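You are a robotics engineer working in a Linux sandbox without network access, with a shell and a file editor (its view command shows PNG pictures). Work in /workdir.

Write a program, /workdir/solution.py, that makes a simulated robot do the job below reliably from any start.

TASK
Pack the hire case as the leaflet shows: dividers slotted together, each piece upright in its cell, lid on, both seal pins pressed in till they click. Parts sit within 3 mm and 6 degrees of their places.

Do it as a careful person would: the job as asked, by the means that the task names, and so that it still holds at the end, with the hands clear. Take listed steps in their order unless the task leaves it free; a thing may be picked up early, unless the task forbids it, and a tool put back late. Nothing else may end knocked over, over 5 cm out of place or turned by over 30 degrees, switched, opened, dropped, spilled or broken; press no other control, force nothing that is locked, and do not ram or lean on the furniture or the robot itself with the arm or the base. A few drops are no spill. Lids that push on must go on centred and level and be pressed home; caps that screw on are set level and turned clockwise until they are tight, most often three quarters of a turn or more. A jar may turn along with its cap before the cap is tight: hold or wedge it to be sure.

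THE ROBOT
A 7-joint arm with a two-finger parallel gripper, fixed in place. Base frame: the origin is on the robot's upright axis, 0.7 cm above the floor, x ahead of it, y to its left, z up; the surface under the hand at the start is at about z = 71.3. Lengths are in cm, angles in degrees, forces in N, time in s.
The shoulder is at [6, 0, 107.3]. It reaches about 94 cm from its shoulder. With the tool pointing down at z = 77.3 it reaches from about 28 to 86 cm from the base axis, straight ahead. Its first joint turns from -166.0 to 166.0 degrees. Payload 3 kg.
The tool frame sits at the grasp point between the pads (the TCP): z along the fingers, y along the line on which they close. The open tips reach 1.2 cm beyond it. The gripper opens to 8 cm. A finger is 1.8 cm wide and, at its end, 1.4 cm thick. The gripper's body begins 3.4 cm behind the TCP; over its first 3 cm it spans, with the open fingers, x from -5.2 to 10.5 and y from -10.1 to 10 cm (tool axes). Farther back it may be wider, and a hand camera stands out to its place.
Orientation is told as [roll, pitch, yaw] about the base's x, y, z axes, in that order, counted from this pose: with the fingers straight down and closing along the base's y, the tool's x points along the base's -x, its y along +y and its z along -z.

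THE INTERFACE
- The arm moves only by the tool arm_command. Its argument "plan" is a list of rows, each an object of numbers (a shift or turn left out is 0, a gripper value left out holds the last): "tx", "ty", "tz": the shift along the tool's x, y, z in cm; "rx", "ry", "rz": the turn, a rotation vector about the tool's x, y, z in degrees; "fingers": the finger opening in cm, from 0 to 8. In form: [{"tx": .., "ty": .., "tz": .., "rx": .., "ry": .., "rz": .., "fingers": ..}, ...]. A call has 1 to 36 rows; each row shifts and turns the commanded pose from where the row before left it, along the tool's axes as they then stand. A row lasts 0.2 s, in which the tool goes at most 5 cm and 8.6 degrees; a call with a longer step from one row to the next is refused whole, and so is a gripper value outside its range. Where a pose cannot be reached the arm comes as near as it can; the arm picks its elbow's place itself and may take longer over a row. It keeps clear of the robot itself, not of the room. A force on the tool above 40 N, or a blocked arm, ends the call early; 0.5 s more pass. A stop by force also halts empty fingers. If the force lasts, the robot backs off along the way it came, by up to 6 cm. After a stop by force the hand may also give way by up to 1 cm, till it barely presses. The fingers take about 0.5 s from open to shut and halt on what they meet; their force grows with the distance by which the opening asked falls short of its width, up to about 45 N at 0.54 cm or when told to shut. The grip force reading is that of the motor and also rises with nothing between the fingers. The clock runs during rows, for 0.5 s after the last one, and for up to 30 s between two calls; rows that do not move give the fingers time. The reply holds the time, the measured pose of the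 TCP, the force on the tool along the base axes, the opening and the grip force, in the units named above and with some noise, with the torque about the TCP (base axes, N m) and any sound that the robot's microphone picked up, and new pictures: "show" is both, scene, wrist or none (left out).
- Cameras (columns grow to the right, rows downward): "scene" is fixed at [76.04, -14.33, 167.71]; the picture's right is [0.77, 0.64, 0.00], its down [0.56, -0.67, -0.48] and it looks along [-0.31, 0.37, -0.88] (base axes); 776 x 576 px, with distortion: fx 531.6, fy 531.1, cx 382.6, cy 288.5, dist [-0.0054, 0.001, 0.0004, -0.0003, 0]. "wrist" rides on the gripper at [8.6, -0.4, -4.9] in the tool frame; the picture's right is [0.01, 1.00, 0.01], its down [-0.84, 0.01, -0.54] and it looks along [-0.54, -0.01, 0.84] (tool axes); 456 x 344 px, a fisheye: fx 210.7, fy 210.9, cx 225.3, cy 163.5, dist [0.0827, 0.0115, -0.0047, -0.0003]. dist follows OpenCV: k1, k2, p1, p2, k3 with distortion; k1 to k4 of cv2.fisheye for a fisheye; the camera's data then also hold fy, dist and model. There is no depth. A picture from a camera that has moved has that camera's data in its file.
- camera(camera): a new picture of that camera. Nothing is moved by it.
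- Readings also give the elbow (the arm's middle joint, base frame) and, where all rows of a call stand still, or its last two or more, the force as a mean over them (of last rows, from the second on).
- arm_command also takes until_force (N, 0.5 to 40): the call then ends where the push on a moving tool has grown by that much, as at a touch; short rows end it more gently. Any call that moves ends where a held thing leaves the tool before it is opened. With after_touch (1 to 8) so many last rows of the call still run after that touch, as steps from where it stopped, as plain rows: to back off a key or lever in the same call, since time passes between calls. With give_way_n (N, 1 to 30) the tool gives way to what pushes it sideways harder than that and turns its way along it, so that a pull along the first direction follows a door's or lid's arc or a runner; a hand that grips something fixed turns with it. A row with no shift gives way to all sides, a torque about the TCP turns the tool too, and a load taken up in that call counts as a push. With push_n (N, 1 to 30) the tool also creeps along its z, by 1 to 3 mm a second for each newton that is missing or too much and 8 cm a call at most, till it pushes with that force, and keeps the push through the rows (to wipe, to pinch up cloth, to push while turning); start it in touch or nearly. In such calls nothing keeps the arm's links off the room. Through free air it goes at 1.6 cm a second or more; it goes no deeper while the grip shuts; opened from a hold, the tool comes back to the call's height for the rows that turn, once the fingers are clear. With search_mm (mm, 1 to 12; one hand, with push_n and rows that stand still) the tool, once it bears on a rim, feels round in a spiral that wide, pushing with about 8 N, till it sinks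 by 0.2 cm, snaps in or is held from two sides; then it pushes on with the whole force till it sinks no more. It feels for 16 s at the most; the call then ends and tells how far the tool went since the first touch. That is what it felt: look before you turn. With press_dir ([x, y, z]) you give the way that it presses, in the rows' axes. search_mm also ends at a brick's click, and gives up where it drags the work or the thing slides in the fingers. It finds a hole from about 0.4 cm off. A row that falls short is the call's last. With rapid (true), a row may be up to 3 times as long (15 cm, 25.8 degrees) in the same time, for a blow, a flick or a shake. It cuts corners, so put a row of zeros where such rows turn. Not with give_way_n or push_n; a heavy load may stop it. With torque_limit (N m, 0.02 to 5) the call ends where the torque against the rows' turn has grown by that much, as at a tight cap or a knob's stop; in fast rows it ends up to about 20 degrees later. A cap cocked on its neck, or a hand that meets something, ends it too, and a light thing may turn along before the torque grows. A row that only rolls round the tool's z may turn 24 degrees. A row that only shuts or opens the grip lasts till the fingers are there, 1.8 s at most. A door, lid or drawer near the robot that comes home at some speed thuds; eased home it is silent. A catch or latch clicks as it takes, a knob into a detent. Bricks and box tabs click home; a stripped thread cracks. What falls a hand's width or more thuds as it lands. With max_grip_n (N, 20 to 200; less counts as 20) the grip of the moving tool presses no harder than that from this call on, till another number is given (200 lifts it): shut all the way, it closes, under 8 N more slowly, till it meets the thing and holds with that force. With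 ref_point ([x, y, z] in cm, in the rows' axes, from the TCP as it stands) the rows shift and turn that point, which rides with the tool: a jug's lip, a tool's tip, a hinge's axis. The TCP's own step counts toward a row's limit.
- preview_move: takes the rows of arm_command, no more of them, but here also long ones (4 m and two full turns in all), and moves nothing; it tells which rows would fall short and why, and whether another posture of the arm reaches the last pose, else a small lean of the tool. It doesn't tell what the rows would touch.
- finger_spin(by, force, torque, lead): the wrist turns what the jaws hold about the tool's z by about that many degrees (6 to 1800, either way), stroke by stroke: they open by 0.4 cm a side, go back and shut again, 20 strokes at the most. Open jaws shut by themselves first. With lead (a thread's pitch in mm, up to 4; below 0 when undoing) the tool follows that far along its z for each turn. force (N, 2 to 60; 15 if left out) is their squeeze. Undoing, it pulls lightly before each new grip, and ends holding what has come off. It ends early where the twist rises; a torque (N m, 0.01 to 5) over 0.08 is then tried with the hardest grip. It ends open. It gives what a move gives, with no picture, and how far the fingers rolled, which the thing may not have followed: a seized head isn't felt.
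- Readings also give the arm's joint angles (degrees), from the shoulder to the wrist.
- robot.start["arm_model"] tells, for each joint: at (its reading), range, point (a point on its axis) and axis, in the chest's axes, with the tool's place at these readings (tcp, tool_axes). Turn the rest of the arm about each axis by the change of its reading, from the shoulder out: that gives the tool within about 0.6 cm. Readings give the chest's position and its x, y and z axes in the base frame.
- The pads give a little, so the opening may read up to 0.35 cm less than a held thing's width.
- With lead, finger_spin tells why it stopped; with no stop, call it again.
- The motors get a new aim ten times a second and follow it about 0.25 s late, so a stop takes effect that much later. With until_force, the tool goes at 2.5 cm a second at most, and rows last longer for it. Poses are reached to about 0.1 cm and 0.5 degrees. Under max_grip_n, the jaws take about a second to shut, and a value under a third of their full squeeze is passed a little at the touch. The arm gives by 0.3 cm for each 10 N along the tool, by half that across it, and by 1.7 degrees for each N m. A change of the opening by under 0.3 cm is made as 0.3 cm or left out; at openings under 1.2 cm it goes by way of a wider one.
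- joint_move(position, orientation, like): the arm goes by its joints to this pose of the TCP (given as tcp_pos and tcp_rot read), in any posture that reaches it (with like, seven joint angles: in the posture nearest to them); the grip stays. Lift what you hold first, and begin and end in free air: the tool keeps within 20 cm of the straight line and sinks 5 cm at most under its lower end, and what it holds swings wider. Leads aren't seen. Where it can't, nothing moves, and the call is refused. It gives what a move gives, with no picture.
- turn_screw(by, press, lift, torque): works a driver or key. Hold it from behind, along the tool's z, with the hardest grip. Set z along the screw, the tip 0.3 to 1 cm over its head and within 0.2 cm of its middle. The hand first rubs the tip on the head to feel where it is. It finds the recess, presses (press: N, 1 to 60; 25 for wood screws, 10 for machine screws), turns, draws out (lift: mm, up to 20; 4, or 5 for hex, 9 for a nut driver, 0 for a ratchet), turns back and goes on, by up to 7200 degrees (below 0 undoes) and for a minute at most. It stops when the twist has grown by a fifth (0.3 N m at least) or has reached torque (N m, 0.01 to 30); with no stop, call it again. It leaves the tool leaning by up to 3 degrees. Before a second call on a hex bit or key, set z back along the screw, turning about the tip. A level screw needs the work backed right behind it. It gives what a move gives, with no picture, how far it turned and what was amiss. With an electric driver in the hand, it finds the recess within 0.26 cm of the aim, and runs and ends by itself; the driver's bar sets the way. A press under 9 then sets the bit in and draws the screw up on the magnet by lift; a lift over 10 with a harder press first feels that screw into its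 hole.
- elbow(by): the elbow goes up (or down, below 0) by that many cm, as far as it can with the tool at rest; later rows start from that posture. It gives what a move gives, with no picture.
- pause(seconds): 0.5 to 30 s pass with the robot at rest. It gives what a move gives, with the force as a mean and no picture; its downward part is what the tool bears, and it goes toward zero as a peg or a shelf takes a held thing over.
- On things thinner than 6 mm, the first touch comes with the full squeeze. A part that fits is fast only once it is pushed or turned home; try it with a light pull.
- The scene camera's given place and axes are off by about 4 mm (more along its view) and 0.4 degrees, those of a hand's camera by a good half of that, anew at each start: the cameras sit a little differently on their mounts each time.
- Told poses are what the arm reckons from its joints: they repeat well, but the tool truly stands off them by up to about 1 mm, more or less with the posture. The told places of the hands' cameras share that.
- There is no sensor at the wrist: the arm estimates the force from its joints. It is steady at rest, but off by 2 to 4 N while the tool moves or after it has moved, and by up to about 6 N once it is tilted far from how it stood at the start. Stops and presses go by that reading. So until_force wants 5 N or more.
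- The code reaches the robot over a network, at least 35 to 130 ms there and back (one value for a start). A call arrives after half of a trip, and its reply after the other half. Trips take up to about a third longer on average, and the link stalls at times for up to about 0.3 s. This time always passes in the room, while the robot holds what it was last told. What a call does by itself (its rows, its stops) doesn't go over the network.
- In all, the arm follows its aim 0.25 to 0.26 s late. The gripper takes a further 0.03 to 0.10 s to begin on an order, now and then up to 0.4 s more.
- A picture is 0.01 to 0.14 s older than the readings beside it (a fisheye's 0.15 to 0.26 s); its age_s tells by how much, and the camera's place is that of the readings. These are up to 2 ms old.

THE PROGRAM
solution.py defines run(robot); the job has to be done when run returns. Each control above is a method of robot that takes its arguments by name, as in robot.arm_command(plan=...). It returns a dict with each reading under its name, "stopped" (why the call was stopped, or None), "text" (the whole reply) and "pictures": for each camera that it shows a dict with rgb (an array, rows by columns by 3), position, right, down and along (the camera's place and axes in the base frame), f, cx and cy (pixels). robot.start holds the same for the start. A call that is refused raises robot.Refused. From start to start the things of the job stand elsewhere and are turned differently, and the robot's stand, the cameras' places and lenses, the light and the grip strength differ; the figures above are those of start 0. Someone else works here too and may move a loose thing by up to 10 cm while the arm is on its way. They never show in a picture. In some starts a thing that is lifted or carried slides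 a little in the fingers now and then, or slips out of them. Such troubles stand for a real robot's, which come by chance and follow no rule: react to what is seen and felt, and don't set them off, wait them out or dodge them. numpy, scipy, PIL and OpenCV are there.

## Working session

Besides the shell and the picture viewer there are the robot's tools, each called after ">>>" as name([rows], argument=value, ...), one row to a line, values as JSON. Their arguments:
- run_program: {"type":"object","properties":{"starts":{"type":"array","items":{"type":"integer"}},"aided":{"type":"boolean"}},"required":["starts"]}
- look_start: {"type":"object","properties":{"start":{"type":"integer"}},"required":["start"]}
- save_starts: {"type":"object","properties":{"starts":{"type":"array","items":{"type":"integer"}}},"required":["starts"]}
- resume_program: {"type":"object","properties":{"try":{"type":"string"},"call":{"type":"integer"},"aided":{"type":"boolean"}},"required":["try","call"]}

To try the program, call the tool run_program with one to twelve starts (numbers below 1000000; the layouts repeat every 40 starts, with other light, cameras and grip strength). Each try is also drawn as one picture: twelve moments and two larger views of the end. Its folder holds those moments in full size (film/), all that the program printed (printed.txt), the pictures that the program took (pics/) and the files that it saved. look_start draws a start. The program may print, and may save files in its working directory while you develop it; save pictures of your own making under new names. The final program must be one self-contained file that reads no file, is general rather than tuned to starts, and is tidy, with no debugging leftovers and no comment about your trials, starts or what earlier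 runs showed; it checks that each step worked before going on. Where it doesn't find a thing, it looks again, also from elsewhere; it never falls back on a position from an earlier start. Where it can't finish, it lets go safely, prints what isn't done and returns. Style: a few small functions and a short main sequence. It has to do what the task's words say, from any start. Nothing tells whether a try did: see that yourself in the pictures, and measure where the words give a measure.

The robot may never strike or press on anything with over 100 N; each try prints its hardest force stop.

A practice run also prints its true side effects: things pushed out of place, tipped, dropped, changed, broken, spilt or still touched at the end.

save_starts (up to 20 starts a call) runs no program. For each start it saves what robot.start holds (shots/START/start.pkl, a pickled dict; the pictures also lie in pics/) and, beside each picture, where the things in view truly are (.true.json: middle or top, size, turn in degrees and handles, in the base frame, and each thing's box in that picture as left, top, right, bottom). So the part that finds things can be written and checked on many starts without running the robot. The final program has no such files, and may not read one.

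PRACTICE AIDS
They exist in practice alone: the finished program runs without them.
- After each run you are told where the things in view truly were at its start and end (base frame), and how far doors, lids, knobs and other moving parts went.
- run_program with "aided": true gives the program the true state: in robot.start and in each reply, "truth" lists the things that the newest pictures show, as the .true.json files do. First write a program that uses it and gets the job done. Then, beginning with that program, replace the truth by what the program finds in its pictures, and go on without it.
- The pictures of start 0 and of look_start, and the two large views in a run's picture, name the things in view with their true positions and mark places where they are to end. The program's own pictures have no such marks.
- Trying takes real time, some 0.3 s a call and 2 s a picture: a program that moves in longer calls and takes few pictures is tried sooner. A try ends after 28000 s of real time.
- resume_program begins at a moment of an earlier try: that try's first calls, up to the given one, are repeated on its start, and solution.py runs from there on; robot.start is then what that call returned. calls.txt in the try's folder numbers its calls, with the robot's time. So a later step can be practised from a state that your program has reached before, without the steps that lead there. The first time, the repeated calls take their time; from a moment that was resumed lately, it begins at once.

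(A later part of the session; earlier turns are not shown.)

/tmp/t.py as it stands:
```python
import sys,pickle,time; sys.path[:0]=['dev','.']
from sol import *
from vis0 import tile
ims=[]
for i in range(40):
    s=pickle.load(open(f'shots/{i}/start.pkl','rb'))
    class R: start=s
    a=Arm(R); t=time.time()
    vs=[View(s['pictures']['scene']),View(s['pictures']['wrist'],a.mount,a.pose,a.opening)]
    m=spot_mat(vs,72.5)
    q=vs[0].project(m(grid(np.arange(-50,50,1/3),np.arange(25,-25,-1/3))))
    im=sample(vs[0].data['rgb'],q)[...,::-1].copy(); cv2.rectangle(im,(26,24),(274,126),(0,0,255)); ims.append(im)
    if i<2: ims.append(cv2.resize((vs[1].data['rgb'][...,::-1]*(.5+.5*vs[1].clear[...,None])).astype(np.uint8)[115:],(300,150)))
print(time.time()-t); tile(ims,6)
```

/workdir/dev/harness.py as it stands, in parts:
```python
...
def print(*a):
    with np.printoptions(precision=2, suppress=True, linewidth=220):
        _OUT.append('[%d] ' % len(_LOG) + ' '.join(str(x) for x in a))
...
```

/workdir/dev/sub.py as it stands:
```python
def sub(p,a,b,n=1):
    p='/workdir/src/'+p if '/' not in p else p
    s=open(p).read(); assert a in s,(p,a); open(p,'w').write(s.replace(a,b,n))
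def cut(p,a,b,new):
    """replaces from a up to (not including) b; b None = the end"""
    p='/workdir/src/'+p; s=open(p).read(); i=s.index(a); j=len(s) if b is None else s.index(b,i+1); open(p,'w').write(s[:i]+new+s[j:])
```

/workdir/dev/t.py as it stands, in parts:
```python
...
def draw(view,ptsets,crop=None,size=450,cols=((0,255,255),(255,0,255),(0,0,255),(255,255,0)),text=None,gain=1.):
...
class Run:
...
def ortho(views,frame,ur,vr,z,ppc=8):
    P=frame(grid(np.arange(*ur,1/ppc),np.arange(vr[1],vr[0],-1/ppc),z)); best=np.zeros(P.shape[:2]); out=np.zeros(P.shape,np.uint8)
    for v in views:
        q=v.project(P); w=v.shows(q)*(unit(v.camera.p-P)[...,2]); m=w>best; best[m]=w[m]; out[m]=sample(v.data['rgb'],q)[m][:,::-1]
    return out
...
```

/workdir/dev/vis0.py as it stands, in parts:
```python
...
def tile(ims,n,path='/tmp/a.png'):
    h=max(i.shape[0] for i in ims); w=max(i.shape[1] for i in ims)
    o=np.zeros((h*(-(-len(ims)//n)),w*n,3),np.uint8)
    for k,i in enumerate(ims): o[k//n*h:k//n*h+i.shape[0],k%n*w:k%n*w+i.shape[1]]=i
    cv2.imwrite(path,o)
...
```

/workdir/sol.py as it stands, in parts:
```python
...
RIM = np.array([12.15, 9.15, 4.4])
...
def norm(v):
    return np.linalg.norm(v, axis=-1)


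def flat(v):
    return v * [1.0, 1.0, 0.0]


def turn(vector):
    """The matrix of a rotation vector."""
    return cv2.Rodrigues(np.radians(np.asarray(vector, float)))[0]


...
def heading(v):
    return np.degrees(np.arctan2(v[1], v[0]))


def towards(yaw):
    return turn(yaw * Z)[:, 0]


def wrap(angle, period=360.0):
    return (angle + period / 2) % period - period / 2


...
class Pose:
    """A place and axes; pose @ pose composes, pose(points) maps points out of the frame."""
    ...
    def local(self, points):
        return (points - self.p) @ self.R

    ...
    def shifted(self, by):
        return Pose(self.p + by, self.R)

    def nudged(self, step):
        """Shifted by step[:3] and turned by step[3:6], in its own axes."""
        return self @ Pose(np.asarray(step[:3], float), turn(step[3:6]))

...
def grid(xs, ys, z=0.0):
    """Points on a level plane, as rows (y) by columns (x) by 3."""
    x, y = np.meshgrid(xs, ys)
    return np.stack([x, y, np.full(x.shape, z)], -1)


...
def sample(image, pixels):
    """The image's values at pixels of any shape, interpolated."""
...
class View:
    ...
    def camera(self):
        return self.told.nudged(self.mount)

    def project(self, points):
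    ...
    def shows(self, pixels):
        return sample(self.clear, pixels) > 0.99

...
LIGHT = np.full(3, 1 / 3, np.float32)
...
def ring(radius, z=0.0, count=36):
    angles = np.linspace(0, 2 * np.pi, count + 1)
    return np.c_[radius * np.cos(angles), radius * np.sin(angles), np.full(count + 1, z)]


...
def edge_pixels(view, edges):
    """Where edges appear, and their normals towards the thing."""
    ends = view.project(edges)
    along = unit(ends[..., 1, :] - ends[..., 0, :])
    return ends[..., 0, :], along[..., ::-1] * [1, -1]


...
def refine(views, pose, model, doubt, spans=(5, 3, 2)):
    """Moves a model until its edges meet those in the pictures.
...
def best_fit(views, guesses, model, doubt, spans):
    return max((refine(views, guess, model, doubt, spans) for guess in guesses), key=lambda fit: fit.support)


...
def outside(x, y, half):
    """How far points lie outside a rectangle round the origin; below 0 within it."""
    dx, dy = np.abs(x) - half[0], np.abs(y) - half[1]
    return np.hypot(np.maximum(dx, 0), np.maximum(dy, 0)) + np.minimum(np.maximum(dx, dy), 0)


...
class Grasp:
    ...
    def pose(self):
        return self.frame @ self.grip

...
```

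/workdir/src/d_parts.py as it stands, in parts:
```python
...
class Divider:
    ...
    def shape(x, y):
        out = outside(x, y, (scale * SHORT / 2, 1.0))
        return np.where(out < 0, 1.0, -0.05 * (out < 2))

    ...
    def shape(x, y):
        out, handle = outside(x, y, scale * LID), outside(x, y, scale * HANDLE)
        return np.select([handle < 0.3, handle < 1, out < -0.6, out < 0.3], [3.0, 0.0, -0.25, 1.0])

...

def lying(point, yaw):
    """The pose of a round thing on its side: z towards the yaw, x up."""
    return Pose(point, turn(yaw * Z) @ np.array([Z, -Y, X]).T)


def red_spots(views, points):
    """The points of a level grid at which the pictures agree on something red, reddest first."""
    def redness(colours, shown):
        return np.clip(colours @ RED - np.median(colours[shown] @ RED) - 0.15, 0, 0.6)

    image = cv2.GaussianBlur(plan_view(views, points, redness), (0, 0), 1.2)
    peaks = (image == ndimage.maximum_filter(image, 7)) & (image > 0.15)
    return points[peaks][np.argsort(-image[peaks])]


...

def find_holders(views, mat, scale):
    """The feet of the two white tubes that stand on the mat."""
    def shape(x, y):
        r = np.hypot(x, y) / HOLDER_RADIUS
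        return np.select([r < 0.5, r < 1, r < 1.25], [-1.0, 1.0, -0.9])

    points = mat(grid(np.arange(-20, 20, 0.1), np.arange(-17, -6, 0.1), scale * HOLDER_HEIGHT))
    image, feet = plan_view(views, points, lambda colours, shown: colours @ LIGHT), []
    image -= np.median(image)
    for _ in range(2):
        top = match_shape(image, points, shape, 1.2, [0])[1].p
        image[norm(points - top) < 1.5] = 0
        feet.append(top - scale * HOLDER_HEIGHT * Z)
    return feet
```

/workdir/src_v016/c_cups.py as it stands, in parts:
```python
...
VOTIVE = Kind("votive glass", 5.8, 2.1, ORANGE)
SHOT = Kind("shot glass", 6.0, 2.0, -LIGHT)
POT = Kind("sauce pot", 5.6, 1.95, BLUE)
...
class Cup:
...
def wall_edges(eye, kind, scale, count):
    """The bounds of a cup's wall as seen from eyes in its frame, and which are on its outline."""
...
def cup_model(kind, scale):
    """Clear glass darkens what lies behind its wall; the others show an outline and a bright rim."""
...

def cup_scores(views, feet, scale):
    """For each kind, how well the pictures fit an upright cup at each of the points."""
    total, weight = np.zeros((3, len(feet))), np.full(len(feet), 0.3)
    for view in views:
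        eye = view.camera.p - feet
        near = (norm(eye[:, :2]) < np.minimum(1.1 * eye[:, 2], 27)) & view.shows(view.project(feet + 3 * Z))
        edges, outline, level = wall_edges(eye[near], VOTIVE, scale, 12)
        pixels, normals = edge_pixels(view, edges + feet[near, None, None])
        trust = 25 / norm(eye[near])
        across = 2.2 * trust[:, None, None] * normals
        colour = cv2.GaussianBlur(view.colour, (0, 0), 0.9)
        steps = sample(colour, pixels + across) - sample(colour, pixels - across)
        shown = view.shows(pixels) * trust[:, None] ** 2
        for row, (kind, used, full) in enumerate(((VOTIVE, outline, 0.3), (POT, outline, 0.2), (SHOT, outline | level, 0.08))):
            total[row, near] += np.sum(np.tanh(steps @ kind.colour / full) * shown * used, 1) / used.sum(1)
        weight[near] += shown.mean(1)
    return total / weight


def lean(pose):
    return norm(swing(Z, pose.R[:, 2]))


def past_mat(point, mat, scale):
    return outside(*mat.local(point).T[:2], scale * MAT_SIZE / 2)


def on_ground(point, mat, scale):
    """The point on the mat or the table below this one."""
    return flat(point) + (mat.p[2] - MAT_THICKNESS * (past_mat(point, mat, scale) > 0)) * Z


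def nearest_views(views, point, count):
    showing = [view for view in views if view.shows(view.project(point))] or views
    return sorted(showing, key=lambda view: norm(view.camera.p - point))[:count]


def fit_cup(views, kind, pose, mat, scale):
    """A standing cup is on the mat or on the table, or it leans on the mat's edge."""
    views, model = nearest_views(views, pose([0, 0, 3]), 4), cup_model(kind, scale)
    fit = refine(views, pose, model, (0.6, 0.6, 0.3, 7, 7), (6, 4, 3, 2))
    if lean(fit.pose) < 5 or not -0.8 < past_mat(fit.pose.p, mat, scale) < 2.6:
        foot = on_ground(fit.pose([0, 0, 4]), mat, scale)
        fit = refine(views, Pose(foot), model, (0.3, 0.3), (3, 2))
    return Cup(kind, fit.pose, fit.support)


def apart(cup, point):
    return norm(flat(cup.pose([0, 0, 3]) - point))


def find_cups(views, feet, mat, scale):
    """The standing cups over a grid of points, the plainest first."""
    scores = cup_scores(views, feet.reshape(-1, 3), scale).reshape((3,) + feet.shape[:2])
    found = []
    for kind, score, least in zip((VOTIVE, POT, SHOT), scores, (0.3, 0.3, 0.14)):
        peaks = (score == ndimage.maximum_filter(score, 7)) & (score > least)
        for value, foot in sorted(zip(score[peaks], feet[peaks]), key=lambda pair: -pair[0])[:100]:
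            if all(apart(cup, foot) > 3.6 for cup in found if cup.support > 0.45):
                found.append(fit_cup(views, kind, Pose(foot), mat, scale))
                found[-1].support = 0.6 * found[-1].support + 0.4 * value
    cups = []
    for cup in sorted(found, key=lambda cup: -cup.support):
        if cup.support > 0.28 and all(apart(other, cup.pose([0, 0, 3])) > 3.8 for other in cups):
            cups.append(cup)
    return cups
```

```bash
cd /workdir && cat > /tmp/e.py <<'E'
exec(open('/workdir/dev/sub.py').read())
cut('d_parts.py','def lying(','def red_spots','')
cut('d_parts.py','\n\ndef find_holders',None,'')
cut('c_cups.py','def cup_scores','        trust = 25','''def lying(point, yaw):
    """The pose of a round thing on its side: z towards the yaw, x up."""
    return Pose(point, turn(yaw * Z) @ np.array([Z, -Y, X]).T)


def cup_scores(views, spots, attitude, scale):
    """For each kind, how well the pictures fit a cup in this attitude on each of the spots."""
    total, weight = np.zeros((3, len(spots))), np.full(len(spots), 0.3)
    for view in views:
        eye = view.camera.p - spots
        near = (norm(eye[:, :2]) < np.minimum(1.1 * eye[:, 2], 27)) & view.shows(view.project(spots + 3 * Z))
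        edges, outline, level = wall_edges(attitude.local(eye[near]), VOTIVE, scale, 12)
        pixels, normals = edge_pixels(view, attitude(edges) + spots[near, None, None])
''')
cut('c_cups.py','def fit_cup',None,'''def fit_cup(views, kind, pose, mat, scale):
    """A standing cup is on the mat or on the table, or it leans on the mat's edge. A lying one faces either way."""
    views, model = nearest_views(views, pose([0, 0, 3]), 4), cup_model(kind, scale)
    guesses = [pose] + [pose.nudged([0, 0, kind.height, 180, 0, 0])] * int(lean(pose) > 45)
    fit = best_fit(views, guesses, model, (0.6, 0.6, 0.3, 7, 7), (6, 4, 3, 2))
    if lean(fit.pose) < (5 if -0.8 < past_mat(fit.pose.p, mat, scale) < 2.6 else 45):
        foot = on_ground(fit.pose([0, 0, 4]), mat, scale)
        fit = refine(views, Pose(foot), model, (0.3, 0.3), (3, 2))
    return Cup(kind, fit.pose, fit.support)


def apart(pose, other):
    """The distance between the middles of two cups."""
    return norm(flat(pose([0, 0, 3]) - other([0, 0, 3])))


def cup_hints(views, spots, scale):
    """The cups that the pictures may show over a grid of spots, for each kind the plainest first."""
    attitudes = [Pose(0 * Z)] + [lying(2.2 * Z - 2.9 * towards(yaw), yaw) for yaw in range(0, 180, 23)]
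    scores = np.array([cup_scores(views, spots.reshape(-1, 3), attitude, scale) for attitude in attitudes])
    scores = scores.reshape((-1, 3) + spots.shape[:2])
    for kind, score, best, least in zip((VOTIVE, POT, SHOT), scores.max(0), scores.argmax(0), (0.3, 0.3, 0.14)):
        peaks = (score == ndimage.maximum_filter(score, 7)) & (score > least)
        for index in np.argsort(-score[peaks])[:100]:
            yield Cup(kind, attitudes[best[peaks][index]].shifted(spots[peaks][index]), score[peaks][index])


def find_cups(views, spots, mat, scale):
    """The cups over a grid of spots, the plainest first."""
    found, cups = [], []
    for hint in cup_hints(views, spots, scale):
        if all(apart(cup.pose, hint.pose) > 3.6 for cup in found if cup.support > 0.45):
            cup = fit_cup(views, hint.kind, hint.pose, mat, scale)
            found.append(replace(cup, support=0.6 * cup.support + 0.4 * hint.support))
    for cup in sorted(found, key=lambda cup: -cup.support):
        if cup.support > 0.25 and all(apart(other.pose, cup.pose) > 3.8 for other in cups):
            cups.append(cup)
    return cups
''')
E
python3 /tmp/e.py; dev/mk.sh dev/harness.py; cat > dev/tl.py <<'E'
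exec(open('/workdir/dev/t.py').read())
for r in sum((runs(g) for g in sys.argv[1:]),[]):
    sv=[j for j in r.idx if 'survey_cups' in r.L[j][3] and 'examine' not in r.L[j][3]]
    if not sv: continue
    s=r.scale; mat=r.case.nudged([-2.45*s,-4.32*s,0,0,0,0]); t=time.process_time()
    V=[r.view(j) for j in (sv[-6:] if '017' in r.path else sv[:6])]
    feet = r.case(grid(np.arange(-24, 54, 0.45), np.arange(-29, 26, 0.45), -0.2))
    C=[c for c in find_cups(V,feet,mat,s) if outside(*r.case.local(c.pose([0,0,3]))[:2], s * RIM) > 1]
    print(r.path[-11:],'%.0fs'%(time.process_time()-t),' | '.join(k.name[:2]+' '+' '.join('%d'%(100*c.support)+('L(%d,%d,%d)'%(*r.case.local(c.pose([0,0,3]))[:2],wrap(heading(c.pose.R[:,2])-r.case.yaw)) if lean(c.pose)>45 else '') for c in C if c.kind is k and c.support>.28) for k in (VOTIVE,POT,SHOT)),flush=True)
E
(python3 dev/tl.py '017_start1*' > /tmp/o1 &  python3 dev/tl.py '017_start[2-9]*' '016_start27' > /tmp/o2; wait); cat /tmp/o1 /tmp/o2
```

```text
/017_start1 11s vo 64 60 43 | sa 76 65 50 50L(45,-1,108) | sh 57 56 50L(-21,-17,-90) 46L(54,-28,61) 41L(-7,-28,89) 39L(-12,-3,0) 38L(4,-28,90) 38L(-8,-17,-90) 37L(0,-10,88) 37L(-17,-28,90) 36L(41,-29,60) 35L(18,-17,-90) 35L(51,-8,108) 34L(44,-15,89) 34L(27,-27,152) 33L(14,0,179) 33 33L(-12,3,5) 33L(6,-9,129) 32L(35,-17,90) 32L(-5,-11,61) 32L(48,-21,-90) 32L(13,-28,130) 31L(13,6,-72) 31L(-11,19,-90) 31L(36,-27,90) 29L(-13,8,-134) 29L(-16,24,-156)
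017_start13 11s vo 61 60 56 54 | sa 68 66 54 49L(43,-16,82) | sh 47 42L(52,-7,-111) 42L(26,-17,-89) 42L(41,-28,-89) 42L(1,-10,90) 39L(-5,-10,89) 39 39L(-18,-17,-92) 36L(7,-10,-89) 35L(19,-17,91) 34L(25,-12,113) 34L(52,-27,177) 34L(51,-14,-112) 33L(11,-28,89) 29L(-24,-19,82) 29L(10,-17,89) 29L(-12,-3,177) 29L(-14,4,89) 28L(4,-18,-66) 28L(-14,-17,91) 28L(-22,-12,124) 28L(20,23,-6)
017_start15 10s vo 72 64 62 | sa 70 61 57 56 | sh 55L(-23,-18,89) 52 51L(26,-28,-90) 45L(-5,-11,88) 45L(1,-10,-89) 42L(6,-10,-88) 40 38L(6,-29,90) 38L(-7,-28,88) 37L(-19,-18,90) 37L(-4,24,0) 36L(37,0,0) 36L(7,-18,-89) 34L(0,-24,90) 33L(-13,-5,178) 33L(-4,-24,89) 33L(-12,-29,90) 32L(-13,6,3) 31L(12,-29,146) 31L(-13,0,-2) 30L(12,-18,89) 29L(-2,-28,-139) 29L(43,-28,93) 28L(-1,-18,136) 28L(53,-19,0)
017_start16 10s vo 75 62 57 48L(18,-13,-71) | sa 75 56 43 37 | sh 54 53L(-22,-17,92) 42L(7,-28,90) 42L(-11,-28,89) 41L(26,-28,-89) 41L(-15,6,178) 41L(55,-28,-93) 40L(-11,-17,-90) 38L(-22,-13,-89) 38L(10,-17,87) 38L(15,-17,-88) 37L(-17,-27,-90) 37L(6,-17,91) 35L(-13,0,165) 35L(1,-10,91) 35L(-5,-27,170) 34L(-15,-4,-179) 34 34L(52,-11,100) 32L(-21,-21,91) 31L(11,-28,-103) 30L(-5,-11,-111) 30L(13,-14,9) 29L(44,-28,77) 28L(35,10,170)
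017_start17 11s vo 74 73 71 40L(19,-13,-64) | sa 70 68 65 48L(38,-14,92) 34L(23,-10,111) | sh 54 49 42L(19,-18,-89) 38L(-23,-16,72) 36L(15,-3,-179) 36L(-19,-18,90) 36L(36,-28,-91) 35L(-13,3,2) 33L(25,-18,-89) 32L(0,-23,-89) 32L(27,-29,-129) 32L(-8,-11,-179) 32L(-1,24,-13) 32L(54,-10,-88) 32L(3,-18,90) 29L(-23,-11,72) 29L(11,-28,-43)
017_start18 11s vo 72 64 55 52L(41,-19,79) | sa 79 70 52 | sh 53 51 44L(-8,-17,88) 42L(25,-27,-90) 42L(-23,-18,107) 40L(-17,-17,-89) 39L(-13,-4,-178) 39L(31,-13,94) 39L(6,22,36) 39L(41,-28,-89) 39L(-2,-16,-89) 38L(54,-28,-94) 37L(-9,-28,75) 35L(-12,3,-2) 34L(40,15,-70) 33L(-7,12,-89) 31L(11,-28,-112) 31L(-11,17,-129) 30L(27,-17,90) 30L(35,-12,-175) 28L(20,-28,-75) 28L(53,-11,28) 28L(33,-17,89) 28L(1,16,-83)
/017_start2 12s vo 74 67 59 | sa 77 70 64 52L(42,-15,93) | sh 56 46 45L(21,-28,89) 44 41L(41,-28,88) 40L(-23,-16,89) 39L(55,-28,83) 38L(-7,-28,106) 37L(-18,-17,90) 36L(36,-28,89) 36L(-12,-17,90) 35L(6,-17,90) 34L(19,-17,-89) 33L(0,12,-89) 32L(53,-10,-63) 31L(11,-28,-102) 29L(-15,5,0) 29L(27,-28,-127) 29L(1,-17,-123) 28L(27,-17,90) 28L(-6,19,50) 28L(6,-28,-91) 28L(35,-17,89)
/017_start7 11s vo 72 65 59 48L(33,-3,-82) | sa 78 71 59 52 | sh 57L(-23,-18,-89) 52 51 46L(6,-28,90) 46L(27,-28,-89) 46L(-8,-28,-89) 45L(11,-28,89) 41L(52,-28,90) 41L(36,-28,-90) 40L(45,-28,90) 38L(30,-18,90) 37L(-19,-18,90) 36L(-15,-3,-179) 36L(-5,-18,90) 35L(9,21,106) 34L(-3,-10,90) 34L(0,-10,91) 34L(53,-12,134) 33L(11,-18,89) 32L(-13,0,-169) 31L(-19,10,-100) 30L(13,2,29) 29L(53,-16,32) 29L(21,-28,92) 29L(13,25,167) 28L(14,-3,0) 28L(51,-21,43) 28L(-5,12,90) 28L(18,15,-130)
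/017_start9 11s vo 73 71 68 65 | sa 78 71 46L(10,-14,115) 45 | sh 66 54 47L(-22,-17,-90) 43L(8,-17,89) 42 42L(7,-28,-89) 41L(-8,-28,-90) 40L(14,-3,0) 39L(-13,-3,175) 39L(-10,-17,89) 39L(36,-28,89) 36L(52,-9,87) 35L(-2,-28,89) 34L(49,-26,-20) 33L(-14,-28,90) 33L(14,5,-1) 33L(-24,-10,85) 31L(-5,-11,67) 31L(53,-17,-115) 30L(-14,-17,89) 30L(-11,23,64) 30L(13,-18,-90) 30L(-15,23,63) 29L(-13,2,2) 29L(26,-27,-107) 28L(52,-24,172)
017_start20 12s vo 75 67 63 62 | sa 81 75 68 65 | sh 53 52 51 49L(-22,-17,-89) 44L(51,-28,88) 41L(28,-28,-89) 37L(14,-3,0) 36L(12,-28,89) 36L(35,16,-179) 35L(-11,-28,-90) 34L(22,-17,90) 33L(52,-10,136) 32L(22,-28,88) 32L(-17,-28,-89) 30L(0,19,-127) 30L(52,-22,-177) 30L(-7,-27,-15) 30L(-5,24,-12) 30L(17,-17,90) 29L(-7,21,61) 29L(-16,4,92) 29L(21,-10,-171) 29L(-3,-18,-126)
017_start25 11s vo 70 69 63 | sa 77 72 64 54L(22,-18,-85) | sh 53L(-23,-18,97) 49 48L(-8,-29,144) 48 47 46L(18,-18,90) 45L(-13,-28,89) 44L(6,-18,-89) 41L(-13,-4,-174) 41L(0,-10,91) 38L(1,-18,90) 37L(27,-18,90) 36L(-6,-10,-100) 36L(-20,-11,-101) 34L(9,-28,-105) 34L(5,-10,-90) 34L(52,-22,-174) 34L(15,-3,-172) 33L(25,-29,74) 32L(52,-28,-15) 32L(-15,-18,90) 31L(38,-8,8) 31L(33,-18,89) 31L(53,-13,-34) 29L(-4,23,-132)
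016_start27 11s vo 73 72 63 50 | sa 68 66 55 53 | sh 53 46 45 45L(-19,-17,90) 43L(25,-28,90) 41L(-12,-17,-89) 41L(4,-28,90) 41L(11,-28,-90) 41L(-10,-28,-160) 41L(9,-17,88) 39L(-15,-3,179) 39L(52,-27,-3) 38L(28,-17,89) 33L(6,-10,88) 32L(-7,12,89) 31L(13,4,87) 31L(-24,9,84) 30L(52,-12,135) 29L(-4,-18,1) 29L(14,-3,-179)
```

```bash
cd /workdir && cat > /tmp/a.py <<'E'
exec(open('/workdir/dev/t.py').read())
ims=[]
for r in runs('017*')[5:]+runs('015_start6'):
    sv=[j for j in r.idx if 'survey_cups' in r.L[j][3]]
    V=[r.view(j) for j in sv[-6:]]
    im=ortho(V,r.case,(-24,54),(-29,26),2.2,6); cv2.putText(im,str(r.k),(4,18),0,.6,(0,255,255),2)
    ims.append(im)
for k,p in ((1,(44,-15.7)),(2,(37.5,0.7)),(7,(34,-20.2)),(13,(25.7,-12.5))):
    r=Run('017_start%d'%k); sv=[j for j in r.idx if 'survey_cups' in r.L[j][3]]
    c=r.case([*p,2])
    v=nearest_views([r.view(j) for j in sv[-6:]],c,2)
    im=np.hstack([draw(w,[c],crop=c+ring(3.5),size=234) for w in v]); ims.append(np.pad(im,((0,330-234),(0,0),(0,0))))
tile(ims,4)
E
python3 /tmp/a.py | cut -c1-200
```

```text
(no output)
```

View /tmp/a.png

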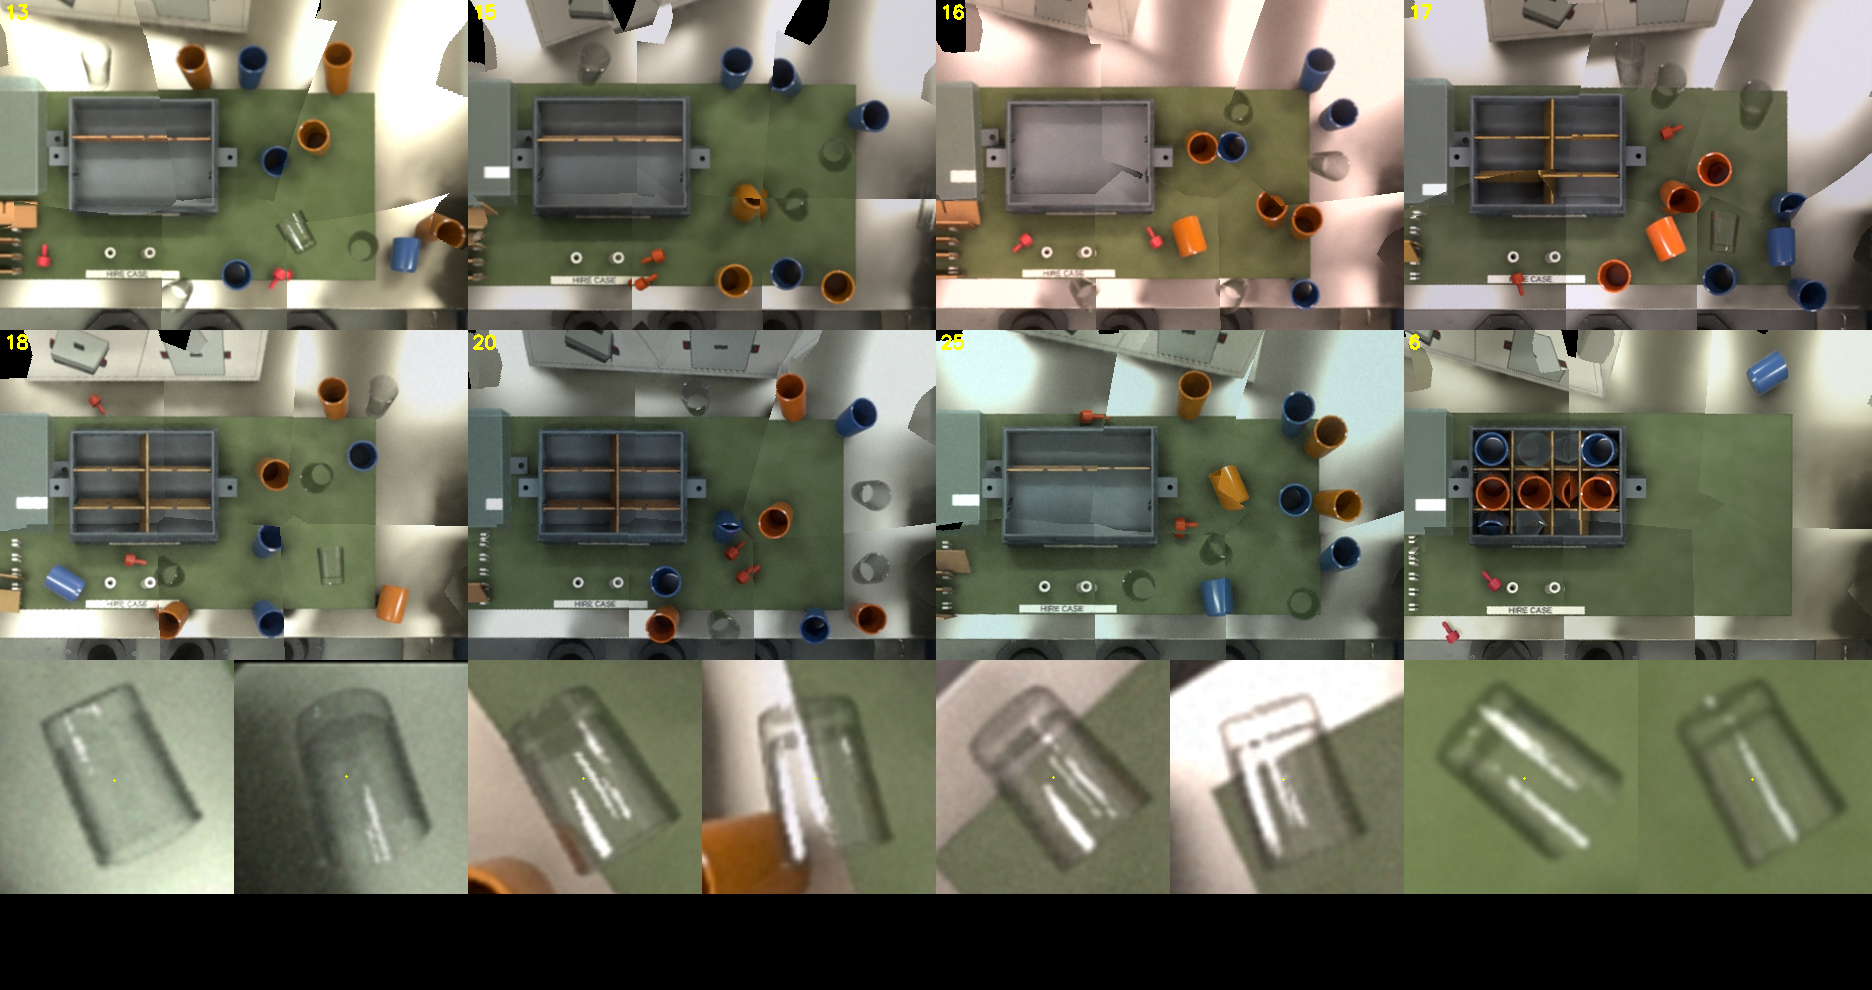

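```bash
cd /workdir && sed -n '/^def plan_view/,/^def spot_mat/p' src/b_case.py; cat > /tmp/a.py <<'E'
exec(open('/workdir/dev/t.py').read())
def glass_scores(views, spots, attitude, scale):
    total, weight = np.zeros((3,len(spots))), np.full(len(spots), 0.3)
    for view in views:
        eye = view.camera.p - spots
        near = (norm(eye[:, :2]) < np.minimum(1.1 * eye[:, 2], 27)) & view.shows(view.project(spots + 3 * Z))
        edges, outline, level = wall_edges(attitude.local(eye[near]), VOTIVE, scale, 12)
        pixels, normals = edge_pixels(view, attitude(edges) + spots[near, None, None])
        trust = 25 / norm(eye[near])
        across = 2.2 * trust[:, None, None] * normals
        colour = cv2.GaussianBlur(view.colour, (0, 0), 0.9)
        dark=cv2.dilate(np.tanh(cv2.morphologyEx(colour@LIGHT,cv2.MORPH_BLACKHAT,np.ones((9,9)))/0.12),np.ones((3,3)))
        a=sample(dark,pixels+.5*across)-sample(dark,pixels-2.5*across)
        b=np.tanh((sample(colour, pixels + across) - sample(colour, pixels - across))@-LIGHT/.08)
        shown = view.shows(pixels) * trust[:, None] ** 2
        total[0,near]+=np.sum(a*shown*outline,1)/outline.sum(1)
        total[1,near]+=(a*shown)[:,-8:].reshape(-1,2,4).mean(2).min(1)
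        total[2,near]+=np.sum(np.minimum(a,b+.5)*shown*outline,1)/outline.sum(1)
        weight[near] += shown.mean(1)
    return total/weight
for k,p in ((1,(44,-15.7)),(2,(37.5,0.7)),(7,(34,-20.2)),(13,(25.7,-12.5)),(17,(29.3,-12.5)),(18,(31.2,-13.3))):
    r=Run('017_start%d'%k); sv=[j for j in r.idx if 'survey_cups' in r.L[j][3]]; V=[r.view(j) for j in sv[-6:]]; s=r.scale
    spots=r.case(grid(np.arange(-24, 54, 0.45), np.arange(-29, 26, 0.45), -0.2))
    att=[lying(2.2 * Z - 2.9 * towards(yaw), yaw) for yaw in range(0, 180, 15)]
    S=np.array([glass_scores(V,spots.reshape(-1,3),a,s) for a in att]).reshape(-1,3,*spots.shape[:2]).max(0)
    for m,score in enumerate(S):
        peaks=(score==ndimage.maximum_filter(score,11))&(score>.05)
        o=np.argsort(-score[peaks]); P=r.case.local(spots[peaks][o])[:,:2]; sc=score[peaks][o]
        print(k,m,' '.join(('*%d*'%(100*c) if norm(q-p)<1.5 else '%d(%d,%d)'%(100*c,*q)) for q,c in list(zip(P,sc))[:7]))
E
python3 /tmp/a.py | cut -c1-200
```

```text
def plan_view(views, points, feature):
    """A feature of the colours at the points, averaged over the views that show them."""
    total, weight = 0.0, 0.0
    for view in views:
        pixels = view.project(points)
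        shown = view.shows(pixels)
        if shown.any():
            values = feature(sample(cv2.blur(view.colour, (3, 3)), pixels), shown)
            total, weight = total + values * shown, weight + shown
    return np.float32(total / np.maximum(weight, 1) + np.zeros(points.shape[:-1]))


def greenness(colours, shown):
    """1 on the mat and -1 on the grey things around it."""
    green = colours @ GREEN
    grey, full = np.percentile(green[shown], [40, 96])
    return np.clip(4 * (green - grey) / max(full - grey, 0.05) - 2, -1, 1)


def match_shape(image, points, shape, reach, yaws):
    """Slides and turns the weights shape(x, y) over a plan view: the best score and pose."""
    step = norm(points[0, 1] - points[0, 0])
    offsets = np.arange(-int(reach / step), int(reach / step) + 1) * step
    best = (-np.inf, None)
    for yaw in yaws:
        x, y, _ = np.moveaxis(grid(offsets, offsets) @ turn(yaw * Z), -1, 0)
        weights = np.float32(shape(x, y))
        scores = cv2.filter2D(image, -1, weights / np.abs(weights).sum(), borderType=cv2.BORDER_CONSTANT)
        at = np.unravel_index(scores.argmax(), scores.shape)
        if scores[at] > best[0]:
            best = (scores[at], Pose(points[at], turn(yaw * Z)))
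    return best


def outside(x, y, half):
    """How far points lie outside a rectangle round the origin; below 0 within it."""
    dx, dy = np.abs(x) - half[0], np.abs(y) - half[1]
    return np.hypot(np.maximum(dx, 0), np.maximum(dy, 0)) + np.minimum(np.maximum(dx, dy), 0)


def facing_away(pose):
    """The pose or its half turn, whichever has its y pointing away from the robot."""
    return pose if pose.R[:, 1] @ (pose.p - SHOULDER) > 0 else pose.nudged([0, 0, 0, 0, 0, 180])


def spot_mat(views, height):
1 0 *38* 32(45,-2) 29(-1,6) 29(-8,6) 29(1,6) 27(0,1) 26(-7,-17)
1 1 *54* 34(-13,24) 32(-16,25) 28(45,-2) 27(29,13) 27(-22,-13) 26(-12,21)
1 2 *32* 25(45,-2) 24(-16,24) 23(2,6) 23(-1,6) 23(-9,6) 23(-21,-17)
2 0 45(42,-15) *44* 33(8,1) 31(-9,6) 30(5,1) 29(-13,21) 29(36,13)
2 1 *65* 57(42,-15) 42(-13,21) 36(35,15) 34(-21,-17) 34(-18,0) 30(-12,24)
2 2 44(42,-15) *41* 30(-9,6) 28(8,1) 27(36,13) 27(5,1) 25(-13,21)
7 0 *42* 30(-22,-18) 27(39,11) 27(-13,3) 27(25,11) 26(31,-28) 26(19,-17)
7 1 *43* 34(25,11) 34(4,-19) 31(-15,4) 31(38,9) 30(35,1) 30(-13,0)
7 2 *32* 26(-13,3) 26(-23,-18) 23(38,9) 23(5,-23) 23(12,23) 23(19,-17)
13 0 37(43,-16) *35* 30(-22,-17) 30(-21,-14) 30(-3,-18) 28(-4,12) 28(5,-22)
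13 1 *69* 42(-24,-14) 35(-15,2) 33(51,-14) 33(-7,15) 30(36,-15) 30(-12,24)
13 2 33(43,-16) *31* 27(-22,-17) 27(-21,-14) 24(-4,12) 23(-15,4) 23(-21,-9)
17 0 *43* 30(-1,25) 29(7,-5) 28(-9,6) 28(3,-4) 27(-1,21) 26(24,-13)
17 1 *64* 40(-3,21) 33(34,9) 31(0,24) 29(-12,-4) 28(46,-28) 26(3,21)
17 2 *37* 29(-1,25) 28(3,-4) 27(-1,21) 26(6,-4) 23(34,7) 21(2,24)
18 0 *39* 38(41,-19) 32(-10,18) 31(8,1) 30(-9,1) 29(-21,-15) 29(35,-13)
18 1 *59* 32(-13,19) 31(6,-14) 30(40,-20) 29(39,15) 28(-9,25) 28(30,15)
18 2 33(41,-19) *32* 31(8,1) 29(-21,-15) 29(-10,18) 29(35,-13) 28(6,22)
```

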